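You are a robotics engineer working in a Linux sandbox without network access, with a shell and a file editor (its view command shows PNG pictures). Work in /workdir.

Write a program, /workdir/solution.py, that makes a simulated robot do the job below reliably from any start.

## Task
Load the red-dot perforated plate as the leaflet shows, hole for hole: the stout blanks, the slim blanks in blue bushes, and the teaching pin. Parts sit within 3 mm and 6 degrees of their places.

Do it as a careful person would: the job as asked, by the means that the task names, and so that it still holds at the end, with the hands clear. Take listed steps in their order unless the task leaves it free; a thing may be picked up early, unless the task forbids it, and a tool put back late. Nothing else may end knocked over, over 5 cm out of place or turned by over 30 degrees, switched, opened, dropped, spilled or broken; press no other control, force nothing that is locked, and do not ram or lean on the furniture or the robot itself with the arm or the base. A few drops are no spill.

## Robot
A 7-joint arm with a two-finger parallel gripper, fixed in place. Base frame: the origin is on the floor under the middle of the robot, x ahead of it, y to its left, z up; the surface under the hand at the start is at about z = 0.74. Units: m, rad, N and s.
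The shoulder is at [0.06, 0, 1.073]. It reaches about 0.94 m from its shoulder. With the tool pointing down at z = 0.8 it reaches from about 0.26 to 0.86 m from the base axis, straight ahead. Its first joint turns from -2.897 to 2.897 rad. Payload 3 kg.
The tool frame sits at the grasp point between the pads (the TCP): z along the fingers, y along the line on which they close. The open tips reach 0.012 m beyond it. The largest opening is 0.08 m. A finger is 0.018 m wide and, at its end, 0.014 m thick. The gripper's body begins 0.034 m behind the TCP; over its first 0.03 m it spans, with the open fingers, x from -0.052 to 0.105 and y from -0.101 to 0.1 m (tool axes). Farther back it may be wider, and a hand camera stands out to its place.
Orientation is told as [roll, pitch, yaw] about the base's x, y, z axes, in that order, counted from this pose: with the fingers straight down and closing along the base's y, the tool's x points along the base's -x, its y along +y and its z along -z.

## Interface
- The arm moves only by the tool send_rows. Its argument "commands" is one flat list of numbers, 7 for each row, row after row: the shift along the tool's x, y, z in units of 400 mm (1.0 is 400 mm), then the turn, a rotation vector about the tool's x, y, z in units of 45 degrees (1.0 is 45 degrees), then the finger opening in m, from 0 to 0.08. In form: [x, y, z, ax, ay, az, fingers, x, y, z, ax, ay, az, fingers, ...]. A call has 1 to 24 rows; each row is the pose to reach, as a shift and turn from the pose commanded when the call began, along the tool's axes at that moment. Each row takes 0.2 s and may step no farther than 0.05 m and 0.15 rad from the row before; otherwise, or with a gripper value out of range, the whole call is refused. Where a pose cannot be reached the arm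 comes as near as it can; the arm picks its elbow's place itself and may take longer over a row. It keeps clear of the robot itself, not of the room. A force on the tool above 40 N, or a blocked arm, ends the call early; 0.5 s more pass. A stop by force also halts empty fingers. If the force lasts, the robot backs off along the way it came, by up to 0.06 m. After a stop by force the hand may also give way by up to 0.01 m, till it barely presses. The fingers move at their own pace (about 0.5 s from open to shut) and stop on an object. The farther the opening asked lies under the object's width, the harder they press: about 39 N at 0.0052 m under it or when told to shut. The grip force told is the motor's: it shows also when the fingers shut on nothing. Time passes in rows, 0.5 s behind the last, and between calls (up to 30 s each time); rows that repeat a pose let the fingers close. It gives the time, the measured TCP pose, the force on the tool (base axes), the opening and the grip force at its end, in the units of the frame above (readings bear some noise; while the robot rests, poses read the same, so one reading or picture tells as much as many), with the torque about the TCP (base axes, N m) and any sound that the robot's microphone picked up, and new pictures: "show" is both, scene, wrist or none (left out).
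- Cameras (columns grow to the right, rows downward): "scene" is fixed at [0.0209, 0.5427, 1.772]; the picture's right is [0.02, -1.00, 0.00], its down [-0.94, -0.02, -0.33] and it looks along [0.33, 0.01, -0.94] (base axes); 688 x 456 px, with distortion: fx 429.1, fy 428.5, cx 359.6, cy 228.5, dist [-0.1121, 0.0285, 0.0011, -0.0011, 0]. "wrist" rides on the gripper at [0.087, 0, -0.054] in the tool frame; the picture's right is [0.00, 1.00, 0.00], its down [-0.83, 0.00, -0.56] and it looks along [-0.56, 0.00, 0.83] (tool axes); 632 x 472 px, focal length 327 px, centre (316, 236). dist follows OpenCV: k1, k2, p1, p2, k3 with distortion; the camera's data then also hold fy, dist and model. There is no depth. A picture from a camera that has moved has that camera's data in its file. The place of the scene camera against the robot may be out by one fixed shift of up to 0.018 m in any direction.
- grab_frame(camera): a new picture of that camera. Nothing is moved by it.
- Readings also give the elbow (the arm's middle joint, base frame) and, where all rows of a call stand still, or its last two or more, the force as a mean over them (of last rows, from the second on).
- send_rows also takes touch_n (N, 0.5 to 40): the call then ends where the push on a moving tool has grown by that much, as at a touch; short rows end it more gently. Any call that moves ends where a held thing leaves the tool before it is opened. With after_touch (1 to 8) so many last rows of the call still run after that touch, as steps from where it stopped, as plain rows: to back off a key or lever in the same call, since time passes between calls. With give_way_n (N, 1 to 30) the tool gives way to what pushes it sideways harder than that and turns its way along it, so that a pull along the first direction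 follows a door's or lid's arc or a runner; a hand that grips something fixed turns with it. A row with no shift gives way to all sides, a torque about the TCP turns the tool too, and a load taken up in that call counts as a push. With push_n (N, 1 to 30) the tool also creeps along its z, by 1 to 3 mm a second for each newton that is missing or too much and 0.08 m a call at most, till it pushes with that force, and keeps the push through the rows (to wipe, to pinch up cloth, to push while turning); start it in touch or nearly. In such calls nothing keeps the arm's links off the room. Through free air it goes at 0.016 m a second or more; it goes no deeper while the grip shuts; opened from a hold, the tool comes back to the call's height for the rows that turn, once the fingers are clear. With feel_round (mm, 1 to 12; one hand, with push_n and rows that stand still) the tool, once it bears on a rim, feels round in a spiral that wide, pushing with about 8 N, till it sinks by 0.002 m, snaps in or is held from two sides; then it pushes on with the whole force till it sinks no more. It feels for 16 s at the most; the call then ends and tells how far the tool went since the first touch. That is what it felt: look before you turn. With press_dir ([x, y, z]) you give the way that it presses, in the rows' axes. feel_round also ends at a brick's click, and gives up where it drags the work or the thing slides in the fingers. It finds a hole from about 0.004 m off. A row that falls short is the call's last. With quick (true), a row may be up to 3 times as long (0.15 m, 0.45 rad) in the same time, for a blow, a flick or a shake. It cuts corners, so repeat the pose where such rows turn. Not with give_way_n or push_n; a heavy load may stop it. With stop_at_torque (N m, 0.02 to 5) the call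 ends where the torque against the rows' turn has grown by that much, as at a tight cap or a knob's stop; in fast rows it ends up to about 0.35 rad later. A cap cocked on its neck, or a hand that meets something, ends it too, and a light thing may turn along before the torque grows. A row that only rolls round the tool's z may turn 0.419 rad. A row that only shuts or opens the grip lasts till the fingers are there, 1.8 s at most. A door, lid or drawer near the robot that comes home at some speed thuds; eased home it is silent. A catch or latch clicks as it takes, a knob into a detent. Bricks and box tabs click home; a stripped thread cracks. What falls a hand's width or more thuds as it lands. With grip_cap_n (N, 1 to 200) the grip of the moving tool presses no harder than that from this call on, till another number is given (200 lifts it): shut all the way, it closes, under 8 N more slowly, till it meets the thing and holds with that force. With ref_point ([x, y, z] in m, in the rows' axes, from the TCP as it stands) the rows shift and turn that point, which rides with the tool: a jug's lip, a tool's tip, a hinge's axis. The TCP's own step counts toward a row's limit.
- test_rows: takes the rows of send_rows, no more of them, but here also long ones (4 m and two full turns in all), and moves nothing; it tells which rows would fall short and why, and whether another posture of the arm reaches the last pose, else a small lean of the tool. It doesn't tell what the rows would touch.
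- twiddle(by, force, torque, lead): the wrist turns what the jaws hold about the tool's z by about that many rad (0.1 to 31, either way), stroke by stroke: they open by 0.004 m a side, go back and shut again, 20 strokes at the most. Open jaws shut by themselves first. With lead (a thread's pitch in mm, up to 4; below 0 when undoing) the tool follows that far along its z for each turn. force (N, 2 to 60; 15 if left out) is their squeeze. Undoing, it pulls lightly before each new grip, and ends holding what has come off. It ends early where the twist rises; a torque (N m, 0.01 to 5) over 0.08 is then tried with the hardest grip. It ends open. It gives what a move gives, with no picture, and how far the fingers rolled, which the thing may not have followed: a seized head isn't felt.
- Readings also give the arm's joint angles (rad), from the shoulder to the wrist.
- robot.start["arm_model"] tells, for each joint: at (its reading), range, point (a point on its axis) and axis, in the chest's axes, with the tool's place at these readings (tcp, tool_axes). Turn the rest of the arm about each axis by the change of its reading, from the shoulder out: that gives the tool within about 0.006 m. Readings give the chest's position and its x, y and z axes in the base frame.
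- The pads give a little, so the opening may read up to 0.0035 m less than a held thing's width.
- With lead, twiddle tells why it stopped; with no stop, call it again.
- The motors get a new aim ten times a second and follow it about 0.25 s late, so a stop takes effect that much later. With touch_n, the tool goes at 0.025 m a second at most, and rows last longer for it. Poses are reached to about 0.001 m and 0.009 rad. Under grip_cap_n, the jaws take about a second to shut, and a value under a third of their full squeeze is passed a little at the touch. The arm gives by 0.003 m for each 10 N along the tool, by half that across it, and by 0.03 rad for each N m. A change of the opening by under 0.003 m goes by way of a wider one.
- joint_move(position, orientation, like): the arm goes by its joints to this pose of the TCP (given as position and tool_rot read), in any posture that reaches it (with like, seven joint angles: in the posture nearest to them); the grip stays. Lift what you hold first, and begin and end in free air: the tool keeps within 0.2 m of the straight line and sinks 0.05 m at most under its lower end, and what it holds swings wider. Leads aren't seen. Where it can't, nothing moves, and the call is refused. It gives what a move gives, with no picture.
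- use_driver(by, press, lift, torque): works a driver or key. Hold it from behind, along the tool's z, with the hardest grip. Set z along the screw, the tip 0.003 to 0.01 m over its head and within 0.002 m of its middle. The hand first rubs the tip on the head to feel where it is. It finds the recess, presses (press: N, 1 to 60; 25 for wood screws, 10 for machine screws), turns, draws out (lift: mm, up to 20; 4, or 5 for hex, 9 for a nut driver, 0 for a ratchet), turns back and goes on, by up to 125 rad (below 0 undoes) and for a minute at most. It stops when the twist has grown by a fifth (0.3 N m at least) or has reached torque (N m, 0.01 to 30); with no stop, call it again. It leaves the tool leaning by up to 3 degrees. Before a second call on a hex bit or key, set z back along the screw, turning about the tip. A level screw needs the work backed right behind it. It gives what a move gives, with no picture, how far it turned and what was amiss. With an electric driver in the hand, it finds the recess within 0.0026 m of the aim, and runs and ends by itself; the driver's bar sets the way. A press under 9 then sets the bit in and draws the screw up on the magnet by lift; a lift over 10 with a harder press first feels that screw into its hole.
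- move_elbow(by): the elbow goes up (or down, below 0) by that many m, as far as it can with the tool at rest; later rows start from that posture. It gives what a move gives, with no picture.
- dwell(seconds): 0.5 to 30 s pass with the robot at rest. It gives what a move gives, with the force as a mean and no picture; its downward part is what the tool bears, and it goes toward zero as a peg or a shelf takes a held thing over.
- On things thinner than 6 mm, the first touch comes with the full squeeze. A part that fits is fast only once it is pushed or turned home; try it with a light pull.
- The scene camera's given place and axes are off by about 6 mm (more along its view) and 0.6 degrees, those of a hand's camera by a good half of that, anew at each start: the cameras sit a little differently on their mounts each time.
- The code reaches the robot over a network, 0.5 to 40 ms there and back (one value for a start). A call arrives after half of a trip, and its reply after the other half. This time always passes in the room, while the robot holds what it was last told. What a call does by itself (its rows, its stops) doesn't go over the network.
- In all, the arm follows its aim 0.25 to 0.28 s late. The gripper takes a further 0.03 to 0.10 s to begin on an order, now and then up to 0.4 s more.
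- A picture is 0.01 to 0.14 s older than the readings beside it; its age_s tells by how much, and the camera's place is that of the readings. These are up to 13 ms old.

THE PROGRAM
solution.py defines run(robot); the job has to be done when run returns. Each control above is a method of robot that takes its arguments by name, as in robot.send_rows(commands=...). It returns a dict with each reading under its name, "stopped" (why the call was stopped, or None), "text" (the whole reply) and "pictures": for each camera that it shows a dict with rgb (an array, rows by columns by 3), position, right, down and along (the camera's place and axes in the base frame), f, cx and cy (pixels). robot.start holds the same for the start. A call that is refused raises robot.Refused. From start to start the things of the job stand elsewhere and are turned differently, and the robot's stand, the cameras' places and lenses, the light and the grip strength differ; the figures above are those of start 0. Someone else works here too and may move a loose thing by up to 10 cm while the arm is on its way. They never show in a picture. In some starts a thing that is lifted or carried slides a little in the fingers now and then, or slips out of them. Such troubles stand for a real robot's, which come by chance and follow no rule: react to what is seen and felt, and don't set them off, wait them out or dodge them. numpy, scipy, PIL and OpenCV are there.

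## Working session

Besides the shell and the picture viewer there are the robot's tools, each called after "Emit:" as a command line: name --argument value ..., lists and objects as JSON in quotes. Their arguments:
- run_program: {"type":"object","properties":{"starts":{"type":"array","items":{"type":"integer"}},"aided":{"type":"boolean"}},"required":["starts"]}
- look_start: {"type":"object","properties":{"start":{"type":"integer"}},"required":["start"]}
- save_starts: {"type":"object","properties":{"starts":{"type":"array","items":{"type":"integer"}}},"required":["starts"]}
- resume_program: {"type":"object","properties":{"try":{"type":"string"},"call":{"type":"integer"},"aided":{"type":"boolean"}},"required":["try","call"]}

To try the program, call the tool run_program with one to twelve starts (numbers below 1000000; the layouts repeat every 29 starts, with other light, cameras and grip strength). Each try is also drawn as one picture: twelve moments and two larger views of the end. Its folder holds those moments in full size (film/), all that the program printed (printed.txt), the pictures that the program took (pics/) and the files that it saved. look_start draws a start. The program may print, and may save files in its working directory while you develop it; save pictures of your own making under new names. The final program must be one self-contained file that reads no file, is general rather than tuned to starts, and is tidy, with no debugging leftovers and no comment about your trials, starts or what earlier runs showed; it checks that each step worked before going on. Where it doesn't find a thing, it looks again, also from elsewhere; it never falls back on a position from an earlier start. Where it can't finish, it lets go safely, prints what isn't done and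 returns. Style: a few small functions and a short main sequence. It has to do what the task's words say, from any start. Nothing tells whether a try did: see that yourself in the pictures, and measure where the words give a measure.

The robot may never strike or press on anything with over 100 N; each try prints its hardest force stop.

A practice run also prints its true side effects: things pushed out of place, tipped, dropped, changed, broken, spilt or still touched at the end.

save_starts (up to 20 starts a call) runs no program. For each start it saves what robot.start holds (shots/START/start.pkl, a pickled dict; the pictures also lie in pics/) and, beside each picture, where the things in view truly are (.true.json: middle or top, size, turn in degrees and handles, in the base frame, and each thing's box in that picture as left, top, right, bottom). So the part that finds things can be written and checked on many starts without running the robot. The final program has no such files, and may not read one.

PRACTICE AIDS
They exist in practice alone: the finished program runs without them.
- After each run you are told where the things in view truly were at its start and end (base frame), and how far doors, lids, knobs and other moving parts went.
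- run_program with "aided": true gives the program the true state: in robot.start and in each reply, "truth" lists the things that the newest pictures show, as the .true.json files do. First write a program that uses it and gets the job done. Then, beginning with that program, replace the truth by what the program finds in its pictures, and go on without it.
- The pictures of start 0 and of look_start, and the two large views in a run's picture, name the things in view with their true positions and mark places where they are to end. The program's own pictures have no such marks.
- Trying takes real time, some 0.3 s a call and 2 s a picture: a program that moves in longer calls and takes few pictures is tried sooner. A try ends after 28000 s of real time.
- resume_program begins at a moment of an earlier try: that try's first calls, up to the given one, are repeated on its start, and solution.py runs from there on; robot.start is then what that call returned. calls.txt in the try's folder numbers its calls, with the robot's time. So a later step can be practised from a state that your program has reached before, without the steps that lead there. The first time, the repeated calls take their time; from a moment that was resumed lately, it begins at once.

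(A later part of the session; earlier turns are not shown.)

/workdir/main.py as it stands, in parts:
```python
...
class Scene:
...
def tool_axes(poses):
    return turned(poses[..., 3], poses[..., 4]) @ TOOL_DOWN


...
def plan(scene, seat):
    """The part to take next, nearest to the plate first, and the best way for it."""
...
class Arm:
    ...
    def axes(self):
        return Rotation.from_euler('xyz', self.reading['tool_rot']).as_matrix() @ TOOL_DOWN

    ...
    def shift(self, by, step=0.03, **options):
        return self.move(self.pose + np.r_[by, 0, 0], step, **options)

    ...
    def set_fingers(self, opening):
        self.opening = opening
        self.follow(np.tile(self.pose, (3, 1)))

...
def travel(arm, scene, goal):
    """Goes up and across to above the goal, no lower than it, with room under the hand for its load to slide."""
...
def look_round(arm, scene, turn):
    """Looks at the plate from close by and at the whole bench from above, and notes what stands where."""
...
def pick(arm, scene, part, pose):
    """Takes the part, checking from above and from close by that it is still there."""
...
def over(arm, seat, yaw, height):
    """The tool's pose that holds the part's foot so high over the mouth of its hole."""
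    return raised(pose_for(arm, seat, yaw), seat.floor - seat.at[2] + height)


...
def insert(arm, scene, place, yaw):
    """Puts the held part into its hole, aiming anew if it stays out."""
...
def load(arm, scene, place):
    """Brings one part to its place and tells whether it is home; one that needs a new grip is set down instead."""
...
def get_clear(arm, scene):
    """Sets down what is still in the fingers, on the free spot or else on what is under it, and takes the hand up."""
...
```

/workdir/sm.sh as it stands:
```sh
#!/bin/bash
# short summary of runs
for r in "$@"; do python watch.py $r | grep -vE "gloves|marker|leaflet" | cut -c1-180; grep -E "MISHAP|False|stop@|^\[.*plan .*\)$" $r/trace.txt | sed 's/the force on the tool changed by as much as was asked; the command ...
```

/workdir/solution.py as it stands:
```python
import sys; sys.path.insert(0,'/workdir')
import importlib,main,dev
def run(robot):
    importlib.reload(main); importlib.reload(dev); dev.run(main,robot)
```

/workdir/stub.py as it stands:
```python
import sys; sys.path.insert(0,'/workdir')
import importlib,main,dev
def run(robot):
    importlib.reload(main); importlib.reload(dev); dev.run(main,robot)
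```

```bash
cd /workdir && cut -c1-230 runs/016_start5/trace.txt | sed -n 1,400p | grep -vE "^    (stout|narrow|wide)" | tail -150
```

```text
[34 0.1s] is_home slim False [0.27 0.17 0.19 0.17]
[34 24.9s] find_things seats 12 empty 12 spot [0.515  0.1913 0.7402]
    bush(0.8439 -0.4008 0.7401 ax 0.00 0.00 1.00 s0.91)
    bush(0.7693 -0.3928 0.7401 ax -0.00 0.00 1.00 s0.90)
    bush(0.5143 -0.3298 0.7405 ax -0.00 0.00 1.00 s0.88)
    bush(0.6600 -0.2026 0.7403 ax -0.00 0.00 1.00 s0.75)
    slim(0.6838 -0.2626 0.7459 ax 0.00 0.00 1.00 s0.73)
    slim(0.6881 -0.3064 0.7459 ax -0.00 -0.00 1.00 s0.72)
    slim(0.6925 -0.3501 0.7460 ax -0.00 -0.00 1.00 s0.68)
    slim(0.6966 -0.3936 0.7458 ax 0.00 0.00 1.00 s0.65)
    pin(0.7622 0.0123 0.7407 ax -0.00 0.00 1.00 s0.82)
[34 1.2s] plan stout(0.6855 0.1442 0.7461 ax 0.00 0.00 1.00 s0.73) [0.0] pick [0.6855 0.1442 0.8321 0.7766 0.0001] place [ 0.7135 -0.0187  0.8412  0.5214  0.    ] seat
[49 0.3s] pick held [-0.03  0.   85.76] 0.1 open 0.0136 grip 41.8
[52 0.2s] see_held [ 0.3   0.46 85.45] 0.1 slid 0.6 best [0.72 0.72]
[52 0.1s] see_plate [ 0.6545 -0.0646  0.7795] -90.09 holes 22
[55 0.0s] lower_in True foot-seat [-0.62  0.39  0.63] force [-0.1, 0.5, 1.4]
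[58 0.0s] see_plate [ 0.6547 -0.0645  0.7795] -90.04 holes 21
[58 0.0s] is_home stout True [0.69 0.68 0.6  0.59]
[58 1.3s] plan stout(0.6898 0.1881 0.7469 ax 0.00 0.00 1.00 s0.64) [0.0] pick [0.6898 0.1881 0.8329 0.9402 0.0001] place [ 0.7132 -0.0645  0.8412  0.7516  0.    ] seat
[75 0.3s] pick held [-0.34  0.   86.34] 0.1 open 0.0135 grip 42.3
[78 0.2s] see_held [ 0.25  0.7  86.23] 0.1 slid 0.9 best [0.83 0.82]
[78 0.0s] see_plate [ 0.6547 -0.0645  0.7795] -90.10 holes 29
[81 0.0s] lower_in True foot-seat [-0.1  -0.43  0.75] force [0.4, 2.0, 2.2]
[84 0.1s] see_plate [ 0.6544 -0.0643  0.7795] -90.11 holes 29
[84 0.0s] is_home stout True [0.52 0.53 0.31 0.3 ]
[84 1.5s] plan stout(0.6942 0.2319 0.7461 ax -0.00 0.00 1.00 s0.62) [0.0] pick [ 0.6941  0.2319  0.8321  1.0005 -0.    ] place [ 0.7128 -0.1104  0.8412  0.6825  0.    ] seat
[98 0.3s] pick held [-0.3  -0.   86.05] 0.1 open 0.0137 grip 41.6
[101 0.1s] see_held [ 0.05  0.76 85.68] 0.1 slid 0.9 best [0.8  0.81]
[101 0.1s] see_plate [ 0.6545 -0.0642  0.7795] -90.10 holes 35
[104 0.0s] lower_in True foot-seat [-0.54  0.46  0.4 ] force [-0.4, -1.3, 0.7]
[107 0.1s] see_plate [ 0.6547 -0.0643  0.7795] -90.11 holes 32
[107 0.0s] is_home stout True [0.51 0.56 0.29 0.29]
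[107 1.4s] plan bush(0.6600 -0.2026 0.7403 ax -0.00 0.00 1.00 s0.75) [0.2] pick [ 0.6599 -0.2022  0.7728 -1.1757 -0.0873] place [ 0.6427  0.0047  0.7948  0.0581 -0.0873] seat
[122 0.3s] pick held [ 2.01 -0.   32.4 ] -4.8 open 0.0189 grip 41.7
[125 0.2s] see_held [ 2.02  0.78 32.36] -4.8 slid 0.8 best [0.79 0.79]
[125 0.0s] see_plate [ 0.655  -0.0643  0.7795] -90.07 holes 32
[128 0.0s] lower_in True foot-seat [-0.51  0.48  2.66] force [0.3, -0.3, -0.9]
[131 0.0s] see_plate [ 0.6549 -0.0645  0.7795] -90.06 holes 30
[131 0.0s] is_home bush True [0.84 0.77 0.15 0.12]
[131 1.4s] plan bush(0.5143 -0.3298 0.7405 ax -0.00 0.00 1.00 s0.88) [0.5] pick [ 0.5143 -0.3298  0.773   0.022  -0.    ] place [ 0.6433 -0.0415  0.794  -0.5211  0.    ] seat
[144 0.3s] pick held [ 0.02 -0.   32.47] -0.2 open 0.0188 grip 42.5
[147 0.2s] see_held [ 0.61  0.68 32.15] -0.2 slid 1.0 best [0.85 0.85]
[147 0.0s] see_plate [ 0.6552 -0.0644  0.7795] -90.00 holes 27
[150 0.0s] lower_in True foot-seat [-0.82  0.12  1.73] force [0.2, 1.2, 0.3]
[153 0.0s] see_plate [ 0.6553 -0.0645  0.7795] -90.04 holes 26
[153 0.0s] is_home bush True [0.83 0.79 0.12 0.15]
[153 1.8s] plan bush(0.7693 -0.3928 0.7401 ax -0.00 0.00 1.00 s0.90) [3.1, 3.9] pick [ 0.769  -0.3925  0.7726  2.3443  0.0873] place [ 0.644  -0.0873  0.7948  0.5012  0.0873] seat
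[165 0.3s] pick held [-2.47 -0.   31.94] 5.0 open 0.02 grip 42.0
   stop@166 stopped in row 13: the held thing left the tool; the commanded pose is now the measured on [0.9, 1.3, 0.3]
[166] MISHAP the bush is not in the fingers
[199 3.0s] calibrate plate(0.6548 -0.0645 0.7799 ax 0.00 -0.00 1.00 s0.00) -90.04 mount [-0.0012  0.0018  0.0008  0.0031  0.0039  0.0017]
[199 1.6s] find_panel panel(0.8536 -0.0591 0.7613 ax -0.86 -0.01 0.51 s0.89)
[199 0.1s] is_home stout True [0.76 0.41 0.45 0.4 ]
[199 0.1s] is_home stout True [0.67 0.31 0.36 0.31]
[199 0.1s] is_home stout True [0.7  0.46 0.42 0.35]
[199 0.1s] is_home bush True [0.86 0.59 0.39 0.29]
[199 0.1s] is_home bush True [0.89 0.63 0.44 0.38]
[199 18.3s] find_things seats 12 empty 7 spot [ 0.4666 -0.2904  0.7406]
    bush(0.8436 -0.4006 0.7404 ax 0.00 0.00 1.00 s0.92)
    bush(0.7480 -0.3407 0.7404 ax -0.00 0.00 1.00 s0.86)
    slim(0.6924 -0.3501 0.7462 ax 0.00 0.00 1.00 s0.76)
    slim(0.6837 -0.2626 0.7460 ax 0.00 0.00 1.00 s0.74)
    slim(0.6881 -0.3063 0.7462 ax 0.00 0.00 1.00 s0.72)
    slim(0.6966 -0.3939 0.7461 ax -0.00 0.00 1.00 s0.68)
    pin(0.7620 0.0123 0.7409 ax -0.00 -0.00 1.00 s0.83)
[199 2.2s] plan bush(0.8436 -0.4006 0.7404 ax 0.00 0.00 1.00 s0.92) [6.8, 3.9] pick [ 0.8412 -0.3991  0.772   2.5774  0.6109] place [ 0.6408 -0.0858  0.7974  2.501   0.6109] seat
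[212 0.3s] pick held [-15.87   0.    28.  ] 35.0 open 0.0195 grip 41.8
[215 0.2s] see_held [-15.17   0.3   27.88] 34.9 slid 0.8 best [0.78 0.77]
[215 0.0s] see_plate [ 0.6546 -0.0646  0.7799] -90.03 holes 18
[221 0.0s] lower_in True foot-seat [-0.2   0.5   5.19] force [-0.4, -2.4, -0.1]
[224 0.0s] see_plate [ 0.6545 -0.0645  0.7799] -90.00 holes 19
[224 0.0s] is_home bush True [0.71 0.67 0.56 0.28]
[224 1.4s] plan bush(0.7480 -0.3407 0.7404 ax -0.00 0.00 1.00 s0.86) [3.4] pick [ 0.7488 -0.3405  0.7728  0.2902  0.1745] place [ 0.6426 -0.1343  0.7958 -1.7751  0.1745] seat
[237 0.3s] pick held [-4.39 -0.   32.54] 10.1 open 0.019 grip 42.2
[241 0.2s] see_held [-3.76  0.3  32.19] 10.0 slid 0.8 best [0.77 0.77]
[241 0.1s] see_plate [ 0.6551 -0.0649  0.7799] -89.92 holes 23
[243 0.0s] lower_in True foot-seat [-0.21 -0.09  3.97] force [0.1, 0.5, -0.1]
[246 0.0s] see_plate [ 0.6552 -0.0647  0.7799] -89.93 holes 21
[246 0.0s] is_home bush True [0.81 0.78 0.17 0.15]
[246 1.5s] plan slim(0.6837 -0.2626 0.7460 ax 0.00 0.00 1.00 s0.74) [0.0] pick [ 0.6838 -0.2626  0.812   0.7516  0.    ] place [0.6435 0.0043 0.8216 0.3573 0.    ] seat
[262 0.3s] pick held [ 0.16 -0.   66.28] 0.1 open 0.0074 grip 42.4
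[265 0.1s] see_held [-0.1   0.34 65.49] 0.2 slid 0.9 best [0.84 0.62]
[265 0.0s] see_plate [ 0.6548 -0.0647  0.7799] -90.04 holes 31
   stop@268 stopped in row 16: the force on the tool changed by as much as was asked; the commanded po [-0.3, 0.7, 0.8]
[268 0.0s] lower_in True foot-seat [1.46 0.91 0.33] force [-0.3, 0.7, 0.8]
[271 0.0s] see_plate [ 0.6546 -0.0645  0.7799] -90.06 holes 29
[271 0.0s] is_home slim True [0.59 0.44 0.52 0.55]
[271 1.3s] plan slim(0.6881 -0.3063 0.7462 ax 0.00 0.00 1.00 s0.72) [0.0] pick [ 0.6881 -0.3063  0.8122  0.6962  0.0001] place [ 0.6429 -0.0415  0.8216  0.1789  0.    ] seat
[285 0.2s] pick held [-0.67 -0.   66.13] 0.1 open 0.0073 grip 41.8
[288 0.1s] see_held [ 0.04  0.24 65.7 ] -0.0 slid 0.9 best [0.66 0.59]
[288 0.0s] see_plate [ 0.6548 -0.0648  0.7799] -90.07 holes 32
[295 0.0s] lower_in True foot-seat [-0.87 -0.46  0.62] force [0.1, 0.4, -0.8]
[298 0.1s] see_plate [ 0.6548 -0.0644  0.7799] -90.05 holes 30
[298 0.0s] is_home slim True [0.55 0.35 0.5  0.49]
[298 1.3s] plan slim(0.6924 -0.3501 0.7462 ax 0.00 0.00 1.00 s0.76) [0.0] pick [ 0.6924 -0.3501  0.8122 -0.5556 -0.    ] place [ 0.6431 -0.0874  0.8216  0.5012  0.    ] seat
[308 0.2s] pick held [-0.35 -0.   65.99] 0.1 open 0.0077 grip 42.3
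[311 0.2s] see_held [-0.59  0.49 65.18] 0.2 slid 1.0 best [0.71 0.56]
[311 0.0s] see_plate [ 0.6548 -0.0645  0.7799] -90.05 holes 29
[313 0.0s] lower_in True foot-seat [ 1.07 -0.85  0.64] force [-0.6, -0.4, -0.2]
[316 0.1s] see_plate [ 0.6551 -0.0646  0.7799] -90.08 holes 27
[316 0.0s] is_home slim True [0.61 0.6  0.4  0.46]
[316 1.3s] plan slim(0.6966 -0.3939 0.7461 ax -0.00 0.00 1.00 s0.68) [0.0] pick [ 0.6966 -0.3939  0.8121  0.096  -0.    ] place [ 0.6433 -0.1335  0.8216  0.4249  0.    ] seat
   stop@332 stopped in row 7: the held thing left the tool; the commanded pose is now the measured one [-0.2, -0.7, 0.2]
[332] MISHAP the slim is not in the fingers
[365 3.0s] calibrate plate(0.6550 -0.0644 0.7799 ax 0.00 -0.00 1.00 s0.00) -89.96 mount [-0.0014  0.0018  0.0008  0.0034  0.0029  0.003 ]
[365 2.2s] find_panel panel(0.8539 -0.0587 0.7613 ax -0.86 -0.01 0.51 s0.88)
[365 0.1s] is_home stout True [0.73 0.39 0.46 0.43]
[365 0.1s] is_home stout True [0.67 0.35 0.39 0.39]
[365 0.1s] is_home stout True [0.72 0.48 0.41 0.41]
[365 0.1s] is_home bush True [0.72 0.53 0.34 0.27]
[365 0.1s] is_home bush True [0.73 0.54 0.38 0.31]
[365 0.1s] is_home bush True [0.76 0.57 0.43 0.37]
[365 0.1s] is_home bush True [0.86 0.57 0.39 0.33]
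[365 0.1s] is_home slim True [0.72 0.41 0.35 0.38]
[365 0.1s] is_home slim True [0.56 0.37 0.36 0.37]
[365 0.1s] is_home slim True [0.54 0.28 0.27 0.23]
[365 10.8s] find_things seats 12 empty 2 spot [ 0.4672 -0.2906  0.7406]
    slim(0.6972 -0.3943 0.7460 ax -0.00 0.00 1.00 s0.69)
    pin(0.7622 0.0126 0.7408 ax 0.00 -0.00 1.00 s0.82)
[365 1.2s] plan slim(0.6972 -0.3943 0.7460 ax -0.00 0.00 1.00 s0.69) [0.1] pick [ 0.6972 -0.3943  0.812  -0.9041 -0.    ] place [ 0.6434 -0.1335  0.8216  0.2251  0.    ] seat
[379 0.3s] pick held [-0.33  0.   65.92] 0.0 open 0.0073 grip 41.2
[382 0.2s] see_held [-0.1   0.6  64.58] -0.0 slid 1.5 best [0.67 0.56]
[382 0.1s] see_plate [ 0.6548 -0.0645  0.7799] -89.97 holes 27
   stop@389 stopped in row 16: the force on the tool changed by as much as was asked; the commanded po [0.1, 0.0, 1.1]
[389 0.0s] lower_in True foot-seat [0.06 0.34 0.85] force [0.1, 0.0, 1.1]
[392 0.0s] see_plate [ 0.6545 -0.0648  0.7799] -90.00 holes 21
[392 0.0s] is_home slim True [0.6  0.43 0.52 0.45]
[392 1.2s] plan pin(0.7622 0.0126 0.7408 ax 0.00 -0.00 1.00 s0.82) [1.2] pick [0.7633 0.0132 0.8016 0.468  0.2618] place [ 0.595  -0.1101  0.8164  2.5461  0.2618] seat
[410 0.3s] pick held [-14.16  -0.    59.61] 14.9 open 0.0206 grip 42.1
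[414 0.2s] see_held [-13.35   0.06  59.13] 14.8 slid 0.9 best [0.76 0.76]
[414 0.0s] see_plate [ 0.6546 -0.0646  0.7799] -89.90 holes 30
[418 0.0s] lower_in True foot-seat [-0.23 -0.51  1.05] force [1.1, 0.2, -0.1]
[421 0.0s] see_plate [ 0.6547 -0.0645  0.7799] -89.90 holes 29
[421 0.0s] is_home pin False [0.71 0.77 0.56 0.2 ]
[421] MISHAP the pin is not home
[455 2.6s] calibrate plate(0.6550 -0.0646 0.7794 ax 0.00 -0.00 1.00 s0.00) -90.02 mount [-0.0015  0.0011  0.0013  0.0053  0.0029  0.0016]
[455 1.7s] find_panel panel(0.8535 -0.0591 0.7612 ax -0.86 -0.01 0.51 s0.90)
[455 0.1s] is_home stout True [0.72 0.46 0.46 0.41]
[455 0.1s] is_home stout True [0.69 0.35 0.37 0.39]
[455 0.1s] is_home stout True [0.71 0.43 0.38 0.34]
[455 0.1s] is_home bush True [0.75 0.55 0.41 0.35]
[455 0.1s] is_home bush True [0.77 0.57 0.44 0.37]
[455 0.1s] is_home bush True [0.72 0.53 0.36 0.3 ]
[455 0.1s] is_home bush True [0.72 0.51 0.36 0.29]
[455 0.1s] is_home slim True [0.67 0.4  0.37 0.37]
[455 0.1s] is_home slim True [0.54 0.37 0.4  0.43]
[455 0.1s] is_home slim True [0.58 0.29 0.27 0.26]
[455 0.1s] is_home slim True [0.66 0.49 0.4  0.38]
[455 0.1s] is_home pin True [0.91 0.68 0.46 0.36]
[455 7.3s] find_things seats 12 empty 0 spot [ 0.4669 -0.2905  0.7401]
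```

View /workdir/runs/016_start18/film.png

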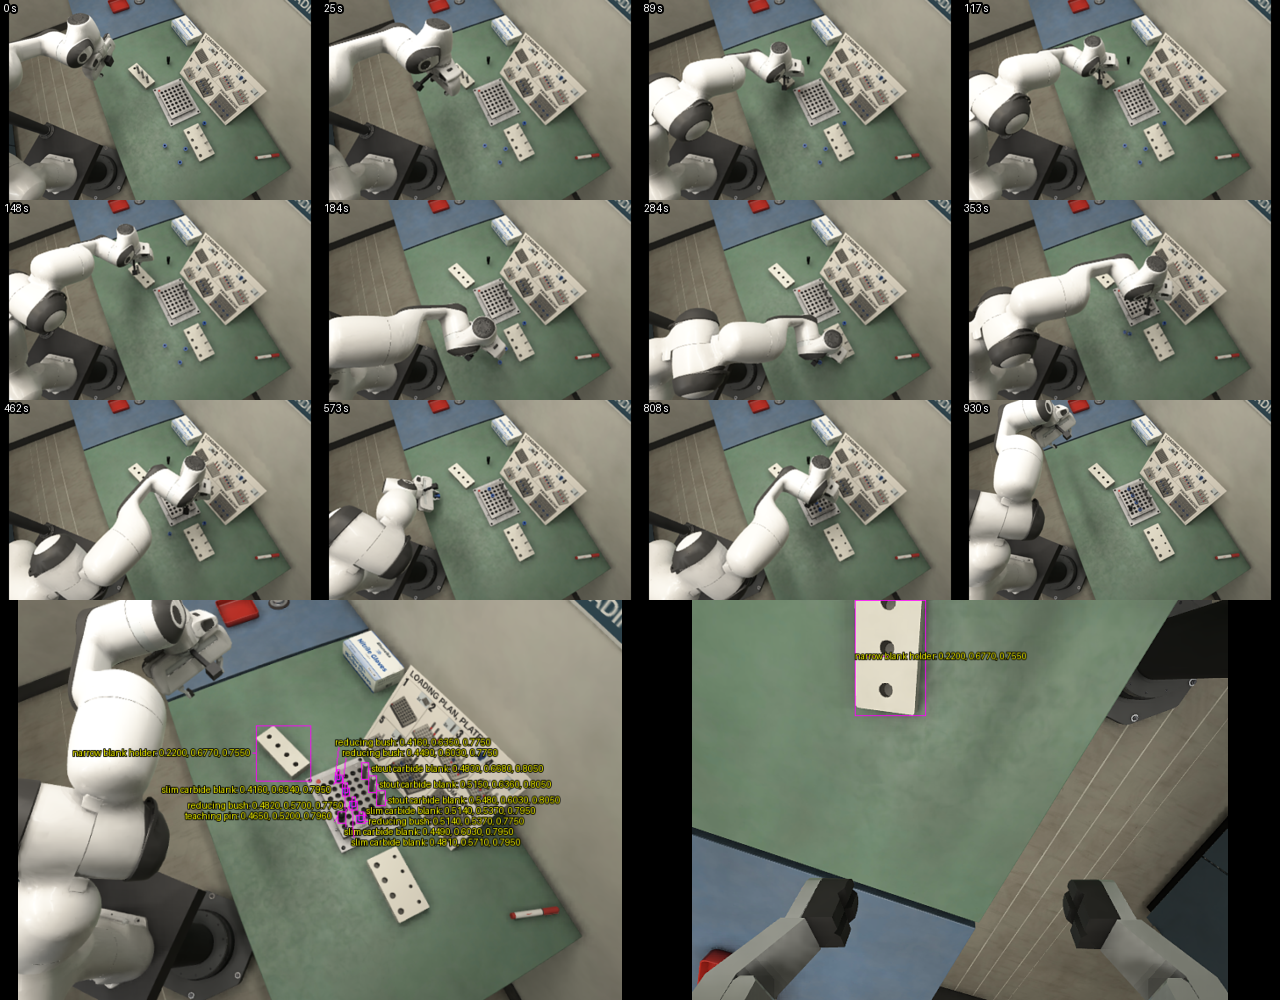

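```bash
cd /workdir && cat > droptest.py <<'EOF'
"""development only: loads some parts, drops the others on their way, then takes one round of pictures"""
import sys; sys.path.insert(0,'/workdir')
import numpy as np, main as m, dev
class Cut(Exception): pass
def job(robot):
    arm, scene = m.Arm(robot), m.Scene()
    rng=np.random.default_rng(int(abs(robot.start['joint_angles'][0] if 'joint_angles' in robot.start else robot.start['position'][0])*1e4)+SEED)
    m.look_round(arm, scene, 0)
    for n,place in enumerate(scene.empty):
        try:
            if n not in (2,6,9,10,11):
                m.load(arm, scene, place); continue
            seat = scene.seat(*place)
            part, way, pick_pose, place_pose, goal = m.plan(scene, seat)
            m.pick(arm, scene, way, pick_pose); scene.loose.remove(part)
            f0=arm.follow
            def follow(poses,**o):
                d=np.linalg.norm(poses[:,:2]-poses[0,:2],axis=1); k0=int(np.argmax(d>0.02))
                k=int(rng.integers(k0,len(poses)))
                rows=poses[:k+3]
                if k>12: f0(poses[:k-6]); rows=poses[k-6:k+3]
                from scipy.spatial.transform import Rotation as R
                sh=(rows[:,:3]-arm.tcp)@arm.axes/0.4; tu=R.from_matrix(arm.axes.T@m.tool_axes(rows)).as_rotvec()/(np.pi/4)
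                op=np.zeros(len(rows)); op[-4:]=m.PARTS[part.kind].width+0.003
                arm.reading=robot.send_rows(commands=np.c_[sh,tu,op].ravel().tolist()); arm.yaw=rows[-1,3]
                arm.held=None; arm.opening=op[-1]; raise Cut()
            arm.follow=follow
            try: m.travel(arm, scene, m.over(arm, seat, place_pose[3], m.HOVER))
            except Cut: pass
            finally: del arm.follow
            arm.set_fingers(0.04); arm.shift(0.08*m.UP)
        except m.Mishap as e:
            print('mishap',e); m.get_clear(arm,scene)
    m.get_clear(arm,scene)
    m.find_things=lambda *a:None
    dev.say('last round from',dev.COUNT[0]())
    m.look_round(arm, scene, 0)
SEED=0
def run(robot):
    import importlib; importlib.reload(m); importlib.reload(dev)
    m.run=job; dev.run(m,robot)
EOF
cp droptest.py solution.py; python - <<'EOF'
import pickle
L=pickle.load(open('/workdir/runs/016_start5/log.pkl','rb')); print(L[0][2].keys())
EOF
```

```text
dict_keys(['stopped', 'text', 'time', 'position', 'tool_rot', 'force', 'moment', 'opening', 'gripper_force', 'joint angles', 'elbow', 'chest position', 'chest axes', 'truth', 'pictures', 'arm_model'])
```

Emit:
run_program --starts '[0,6,10,14,9]' --aided true

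```text
start 0: the program ran to its end; ended at 474 s after 277 calls; force stops 0; side effects: none; picture: runs/017_start0/film.png
truly, at the start (base frame, m): stout carbide blank middle [0.191, 0.79, 0.796], turned 138.0 degrees; stout carbide blank middle [0.224, 0.761, 0.796], turned 138.0 degrees; stout carbide blank middle [0.256, 0.732, 0.796], turned 138.0 degrees; teaching pin middle [0.145, 0.708, 0.781], turned -62.0 degrees; reducing bush middle [0.491, 0.428, 0.756], turned -65.0 degrees; slim carbide blank middle [0.596, 0.52, 0.786], turned 124.0 degrees; reducing bush middle [0.55, 0.623, 0.756], turned 116.0 degrees; slim carbide blank middle [0.62, 0.484, 0.786], turned 124.0 degrees; reducing bush middle [0.805, 0.376, 0.756], turned -135.0 degrees; slim carbide blank middle [0.645, 0.447, 0.786], turned 124.0 degrees; reducing bush middle [0.7, 0.348, 0.756], turned -46.0 degrees; slim carbide blank middle [0.67, 0.411, 0.786], turned 124.0 degrees
truly, at the end (base frame, m): stout carbide blank middle [0.184, 0.709, 0.765], turned 146.0 degrees; stout carbide blank middle [0.444, 0.636, 0.805], turned 124.0 degrees; stout carbide blank middle [0.413, 0.669, 0.805], turned 126.0 degrees; teaching pin middle [0.145, 0.707, 0.781], turned -61.0 degrees; reducing bush middle [0.379, 0.603, 0.775], turned -66.0 degrees; slim carbide blank middle [0.347, 0.635, 0.795], turned 112.0 degrees; reducing bush middle [0.347, 0.635, 0.775], turned 107.0 degrees; slim carbide blank middle [0.379, 0.603, 0.795], turned 134.0 degrees; reducing bush middle [0.72, 0.414, 0.756], turned -120.0 degrees; slim carbide blank middle [0.491, 0.455, 0.75], turned 90.0 degrees; reducing bush middle [0.412, 0.57, 0.775], turned 1.0 degrees; slim carbide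 blank middle [0.67, 0.411, 0.786], turned 124.0 degrees; narrow blank holder middle [0.207, 0.776, 0.755], turned -42.0 degrees
mishap the slim is not in the fingers

start 6: the program ran to its end; ended at 493 s after 295 calls; force stops 0; side effects: none; picture: runs/017_start6/film.png
truly, at the start (base frame, m): stout carbide blank middle [0.739, 0.46, 0.796], turned 82.0 degrees; stout carbide blank middle [0.732, 0.416, 0.796], turned 82.0 degrees; stout carbide blank middle [0.726, 0.373, 0.796], turned 82.0 degrees; teaching pin middle [0.455, 0.23, 0.781], turned -125.0 degrees; reducing bush middle [0.761, -0.318, 0.756], turned -45.0 degrees; slim carbide blank middle [0.756, -0.068, 0.786], turned 88.0 degrees; reducing bush middle [0.583, -0.17, 0.756], turned 111.0 degrees; slim carbide blank middle [0.755, -0.112, 0.786], turned 88.0 degrees; reducing bush middle [0.523, 0.217, 0.756], turned -146.0 degrees; slim carbide blank middle [0.753, -0.156, 0.786], turned 88.0 degrees; reducing bush middle [0.632, -0.059, 0.756], turned -161.0 degrees; slim carbide blank middle [0.751, -0.2, 0.786], turned 88.0 degrees; red-dot perforated plate middle [0.655, 0.135, 0.767], turned -90.0 degrees; wide blank holder middle [0.727, -0.133, 0.755], turned -92.0 degrees
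truly, at the end (base frame, m): stout carbide blank middle [0.766, 0.318, 0.747], turned 138.0 degrees; stout carbide blank middle [0.714, 0.134, 0.805], turned 56.0 degrees; stout carbide blank middle [0.714, 0.181, 0.805], turned 68.0 degrees; reducing bush middle [0.7, -0.12, 0.786], turned -38.0 degrees; slim carbide blank middle [0.643, 0.204, 0.795], turned 67.0 degrees; reducing bush middle [0.643, 0.112, 0.775], turned 140.0 degrees; slim carbide blank middle [0.643, 0.159, 0.795], turned 77.0 degrees; reducing bush middle [0.644, 0.205, 0.775], turned 66.0 degrees; slim carbide blank middle [0.74, -0.005, 0.744], turned 81.0 degrees; reducing bush middle [0.643, 0.158, 0.775], turned -164.0 degrees; slim carbide blank middle [0.737, -0.032, 0.744], turned -82.0 degrees; narrow blank holder middle [0.735, 0.438, 0.755], turned -98.0 degrees

start 10: the program crashed; ended at 470 s after 266 calls; force stops 0; side effects: none; picture: runs/017_start10/film.png
truly, at the start (base frame, m): stout carbide blank middle [0.667, 0.346, 0.796], turned 94.0 degrees; stout carbide blank middle [0.669, 0.302, 0.796], turned 94.0 degrees; stout carbide blank middle [0.672, 0.258, 0.796], turned 94.0 degrees; teaching pin middle [0.552, 0.249, 0.781], turned -103.0 degrees; reducing bush middle [0.75, -0.149, 0.756], turned 36.0 degrees; slim carbide blank middle [0.563, -0.172, 0.786], turned 112.0 degrees; reducing bush middle [0.463, -0.006, 0.756], turned 157.0 degrees; slim carbide blank middle [0.58, -0.213, 0.786], turned 112.0 degrees; reducing bush middle [0.79, 0.093, 0.756], turned -45.0 degrees; slim carbide blank middle [0.596, -0.253, 0.786], turned 112.0 degrees; reducing bush middle [0.868, -0.26, 0.756], turned 137.0 degrees; slim carbide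 blank middle [0.613, -0.294, 0.786], turned 112.0 degrees; wide blank holder middle [0.563, -0.243, 0.755], turned -68.0 degrees
truly, at the end (base frame, m): stout carbide blank middle [0.7, 0.085, 0.83], turned 80.0 degrees; stout carbide blank middle [0.714, 0.035, 0.805], turned 76.0 degrees; teaching pin middle [0.592, 0.11, 0.792], turned -156.0 degrees; reducing bush middle [0.644, 0.058, 0.775], turned 53.0 degrees; slim carbide blank middle [0.644, 0.103, 0.795], turned 141.0 degrees; reducing bush middle [0.644, 0.103, 0.775], turned 116.0 degrees; slim carbide blank middle [0.644, 0.059, 0.795], turned 157.0 degrees; reducing bush middle [0.687, 0.004, 0.796], turned 4.0 degrees; slim carbide blank middle [0.646, -0.123, 0.75], turned -37.0 degrees; reducing bush middle [0.644, 0.013, 0.775], turned -158.0 degrees; slim carbide blank middle [0.614, -0.294, 0.786], turned 114.0 degrees
Traceback (most recent call last):
  File "solution.py", line 41, in run
    m.run=job; dev.run(m,robot)
               ~~~~~~~^^^^^^^^^
  File "/workdir/dev.py", line 68, in run
    try: m.run(Rec(robot,log))
         ~~~~~^^^^^^^^^^^^^^^^
  File "solution.py", line 37, in job
    m.look_round(arm, scene, 0)
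    ~~~~~~~~~~~~^^^^^^^^^^^^^^^
  File "/workdir/main.py", line 782, in look_round
    middle = seek_plate(arm).at
             ~~~~~~~~~~^^^^^
  File "/workdir/main.py", line 777, in seek_plate
    raise Mishap('the plate is not in sight')
main.Mishap: the plate is not in sight

start 14: the program ran to its end; ended at 487 s after 284 calls; force stops 0; side effects: none; picture: runs/017_start14/film.png
truly, at the start (base frame, m): stout carbide blank middle [0.364, 0.774, 0.796], turned 97.0 degrees; stout carbide blank middle [0.369, 0.73, 0.796], turned 97.0 degrees; stout carbide blank middle [0.374, 0.686, 0.796], turned 97.0 degrees; teaching pin middle [0.185, 0.633, 0.781], turned -179.0 degrees; reducing bush middle [0.627, 0.152, 0.756], turned 132.0 degrees; slim carbide blank middle [0.654, 0.396, 0.786], turned 135.0 degrees; reducing bush middle [0.575, 0.254, 0.756], turned -49.0 degrees; slim carbide blank middle [0.685, 0.365, 0.786], turned 135.0 degrees; reducing bush middle [0.804, 0.458, 0.756], turned 27.0 degrees; slim carbide blank middle [0.716, 0.334, 0.786], turned 135.0 degrees; reducing bush middle [0.44, 0.29, 0.756], turned -3.0 degrees; slim carbide blank middle [0.748, 0.304, 0.786], turned 135.0 degrees
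truly, at the end (base frame, m): stout carbide blank middle [0.551, 0.529, 0.805], turned 110.0 degrees; stout carbide blank middle [0.518, 0.562, 0.805], turned 75.0 degrees; stout carbide blank middle [0.374, 0.686, 0.796], turned 97.0 degrees; teaching pin middle [0.403, 0.389, 0.751], turned -166.0 degrees; reducing bush middle [0.517, 0.463, 0.775], turned -169.0 degrees; slim carbide blank middle [0.452, 0.528, 0.795], turned 115.0 degrees; reducing bush middle [0.484, 0.496, 0.775], turned -39.0 degrees; reducing bush middle [0.783, 0.454, 0.756], turned 7.0 degrees; slim carbide blank middle [0.625, 0.41, 0.744], turned 135.0 degrees; reducing bush middle [0.452, 0.528, 0.775], turned -32.0 degrees; slim carbide blank middle [0.701, 0.355, 0.774], turned -142.0 degrees; narrow blank holder middle [0.366, 0.752, 0.755], turned -83.0 degrees
mishap the fingers did not close on the stout

start 9: the program ran to its end; ended at 477 s after 279 calls; force stops 0; side effects: none; picture: runs/017_start9/film.png
truly, at the start (base frame, m): stout carbide blank middle [0.588, 0.381, 0.796], turned 82.0 degrees; stout carbide blank middle [0.581, 0.338, 0.796], turned 82.0 degrees; stout carbide blank middle [0.575, 0.294, 0.796], turned 82.0 degrees; teaching pin middle [0.824, 0.414, 0.781], turned -91.0 degrees; reducing bush middle [0.728, -0.076, 0.756], turned 81.0 degrees; slim carbide blank middle [0.668, -0.145, 0.786], turned 98.0 degrees; reducing bush middle [0.763, 0.099, 0.756], turned -159.0 degrees; slim carbide blank middle [0.675, -0.189, 0.786], turned 98.0 degrees; reducing bush middle [0.746, -0.119, 0.756], turned -12.0 degrees; slim carbide blank middle [0.681, -0.232, 0.786], turned 98.0 degrees; reducing bush middle [0.474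, -0.224, 0.756], turned -158.0 degrees; slim carbide blank middle [0.688, -0.276, 0.786], turned 98.0 degrees; wide blank holder middle [0.651, -0.214, 0.755], turned -82.0 degrees
truly, at the end (base frame, m): stout carbide blank middle [0.676, 0.108, 0.787], turned 10.0 degrees; stout carbide blank middle [0.713, 0.085, 0.805], turned 51.0 degrees; stout carbide blank middle [0.713, 0.132, 0.805], turned 63.0 degrees; teaching pin middle [0.84, 0.37, 0.751], turned -158.0 degrees; reducing bush middle [0.642, 0.154, 0.775], turned 68.0 degrees; slim carbide blank middle [0.642, 0.154, 0.795], turned 69.0 degrees; reducing bush middle [0.763, 0.099, 0.756], turned -159.0 degrees; slim carbide blank middle [0.643, 0.108, 0.795], turned 92.0 degrees; reducing bush middle [0.643, 0.108, 0.775], turned 35.0 degrees; slim carbide blank middle [0.628, -0.116, 0.744], turned 88.0 degrees; reducing bush middle [0.643, 0.062, 0.775], turned -100.0 degrees; slim carbide blank middle [1.046, -0.235, 0.744], turned 1.0 degrees; narrow blank holder middle [0.585, 0.359, 0.755], turned -98.0 degrees
mishap a bush is no longer where it was
```

```bash
cd /workdir && cp stub.py solution.py; N=40 ./sm.sh runs/017_start{0,6,10,14,9}
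```

```text
runs/017_start0
   89 SOUND ['heard: thud']
   89 t176 new place stout carbide blank [0.187, 0.712, 0.769] 145.0 109 tcp [0.309, 0.71, 0.975]
   90 t178 new place stout carbide blank [0.184, 0.709, 0.765] 146.0 112 tcp [0.31, 0.71, 0.976]
   161 SOUND ['heard: thud']
   161 t295 new place reducing bush [0.72, 0.414, 0.756] -120.0 0 tcp [0.623, 0.455, 0.89]
   227 t403 new place slim carbide blank [0.497, 0.468, 0.752] -25.0 80 tcp [0.444, 0.537, 0.892]
   228 t404 new place slim carbide blank [0.491, 0.455, 0.75] 90.0 81 tcp [0.445, 0.538, 0.892]
   243 t428 new place teaching pin [0.149, 0.71, 0.782] -61.0 6 tcp [0.236, 0.64, 0.875]
   stop@73 stopped in row 5: touch [1.2, -0.4, -0.9]
   stop@212 stopped in row 7: the held thing left the tool; the commanded pose is now the measured one [0.7, 0.7, -0.3]
[212] MISHAP the slim is not in the fingers
runs/017_start6
   87 SOUND ['heard: thud']
   87 t160 new place stout carbide blank [0.766, 0.318, 0.747] 138.0 90 tcp [0.719, 0.175, 0.971]
   170 SOUND ['heard: thud']
   170 t299 new place reducing bush [0.7, -0.12, 0.786] -38.0 0 tcp [0.67, -0.016, 0.89]
   234 t400 new place slim carbide blank [0.74, -0.002, 0.745] 81.0 91 tcp [0.686, 0.006, 0.89]
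   249 t426 new place slim carbide blank [0.737, -0.031, 0.744] -80.0 90 tcp [0.642, 0.066, 0.89]
   250 t427 new place slim carbide blank [0.74, -0.005, 0.744] 81.0 90 tcp [0.642, 0.066, 0.89]
   261 t447 new place teaching pin [0.439, 0.201, 0.751] 152.0 90 tcp [0.598, 0.09, 0.875]
   262 t449 new place teaching pin [0.292, 0.28, 0.751] -28.0 90 tcp [0.598, 0.09, 0.875]
   263 t450 new place teaching pin [0.27, 0.292, 0.751] 152.0 90 tcp [0.598, 0.091, 0.954]
runs/017_start10
   93 SOUND ['heard: thud']
   93 t172 new place stout carbide blank [0.7, 0.085, 0.83] 80.0 0 tcp [0.712, -0.012, 0.974]
   171 SOUND ['heard: thud']
   171 t305 new place reducing bush [0.687, 0.004, 0.796] 4.0 0 tcp [0.644, -0.034, 0.921]
   225 SOUND ['heard: thud']
   225 t397 new place slim carbide blank [0.646, -0.123, 0.75] -37.0 81 tcp [0.633, -0.047, 0.891]
   251 t443 new place teaching pin [0.591, 0.109, 0.792] -157.0 94 tcp [0.587, 0.047, 0.875]
[266] MISHAP the plate is not in sight
runs/017_start14
   137 t250 in hand reduci [-0.9  0.5 17.1] -> [-0.7 -0.1 16.1] tilt 0 2 pitch 0 z 0.793 0.0188 27.0
   171 SOUND ['heard: thud']
   171 t308 new place reducing bush [0.783, 0.454, 0.756] 7.0 0 tcp [0.754, 0.451, 0.894]
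   224 t396 new place slim carbide blank [0.619, 0.414, 0.756] 122.0 87 tcp [0.591, 0.414, 0.89]
   225 t398 new place slim carbide blank [0.625, 0.41, 0.744] 135.0 90 tcp [0.591, 0.415, 0.891]
   236 t416 new place slim carbide blank [0.701, 0.355, 0.774] -142.0 90 tcp [0.624, 0.382, 0.891]
   250 t442 new place teaching pin [0.403, 0.389, 0.751] -166.0 90 tcp [0.499, 0.411, 0.876]
[88] MISHAP the fingers did not close on the stout
runs/017_start9
   84 t157 in hand stout  [-0.4 -0.5 36.3] -> [-0.7  0.2 51.6] tilt 0 1 pitch 0 z 0.867 0.0134 25.9
   86 t162 new place stout carbide blank [0.676, 0.108, 0.787] 10.0 90 tcp [0.704, 0.065, 0.976]
   214 SOUND ['heard: thud']
   214 t378 new place slim carbide blank [0.628, -0.116, 0.744] 88.0 90 tcp [0.656, -0.025, 0.893]
   231 SOUND ['heard: thud']
   231 t404 new place slim carbide blank [0.848, -0.231, 0.744] -1.0 90 tcp [0.658, -0.071, 0.893]
   232 t406 new place slim carbide blank [1.037, -0.235, 0.744] 179.0 90 tcp [0.658, -0.071, 0.893]
   233 t408 new place slim carbide blank [1.046, -0.235, 0.744] 1.0 90 tcp [0.658, -0.07, 0.972]
   245 SOUND ['heard: thud']
   245 t430 new place teaching pin [0.84, 0.37, 0.751] -158.0 90 tcp [0.759, 0.312, 0.927]
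[160] MISHAP a bush is no longer where it was
```

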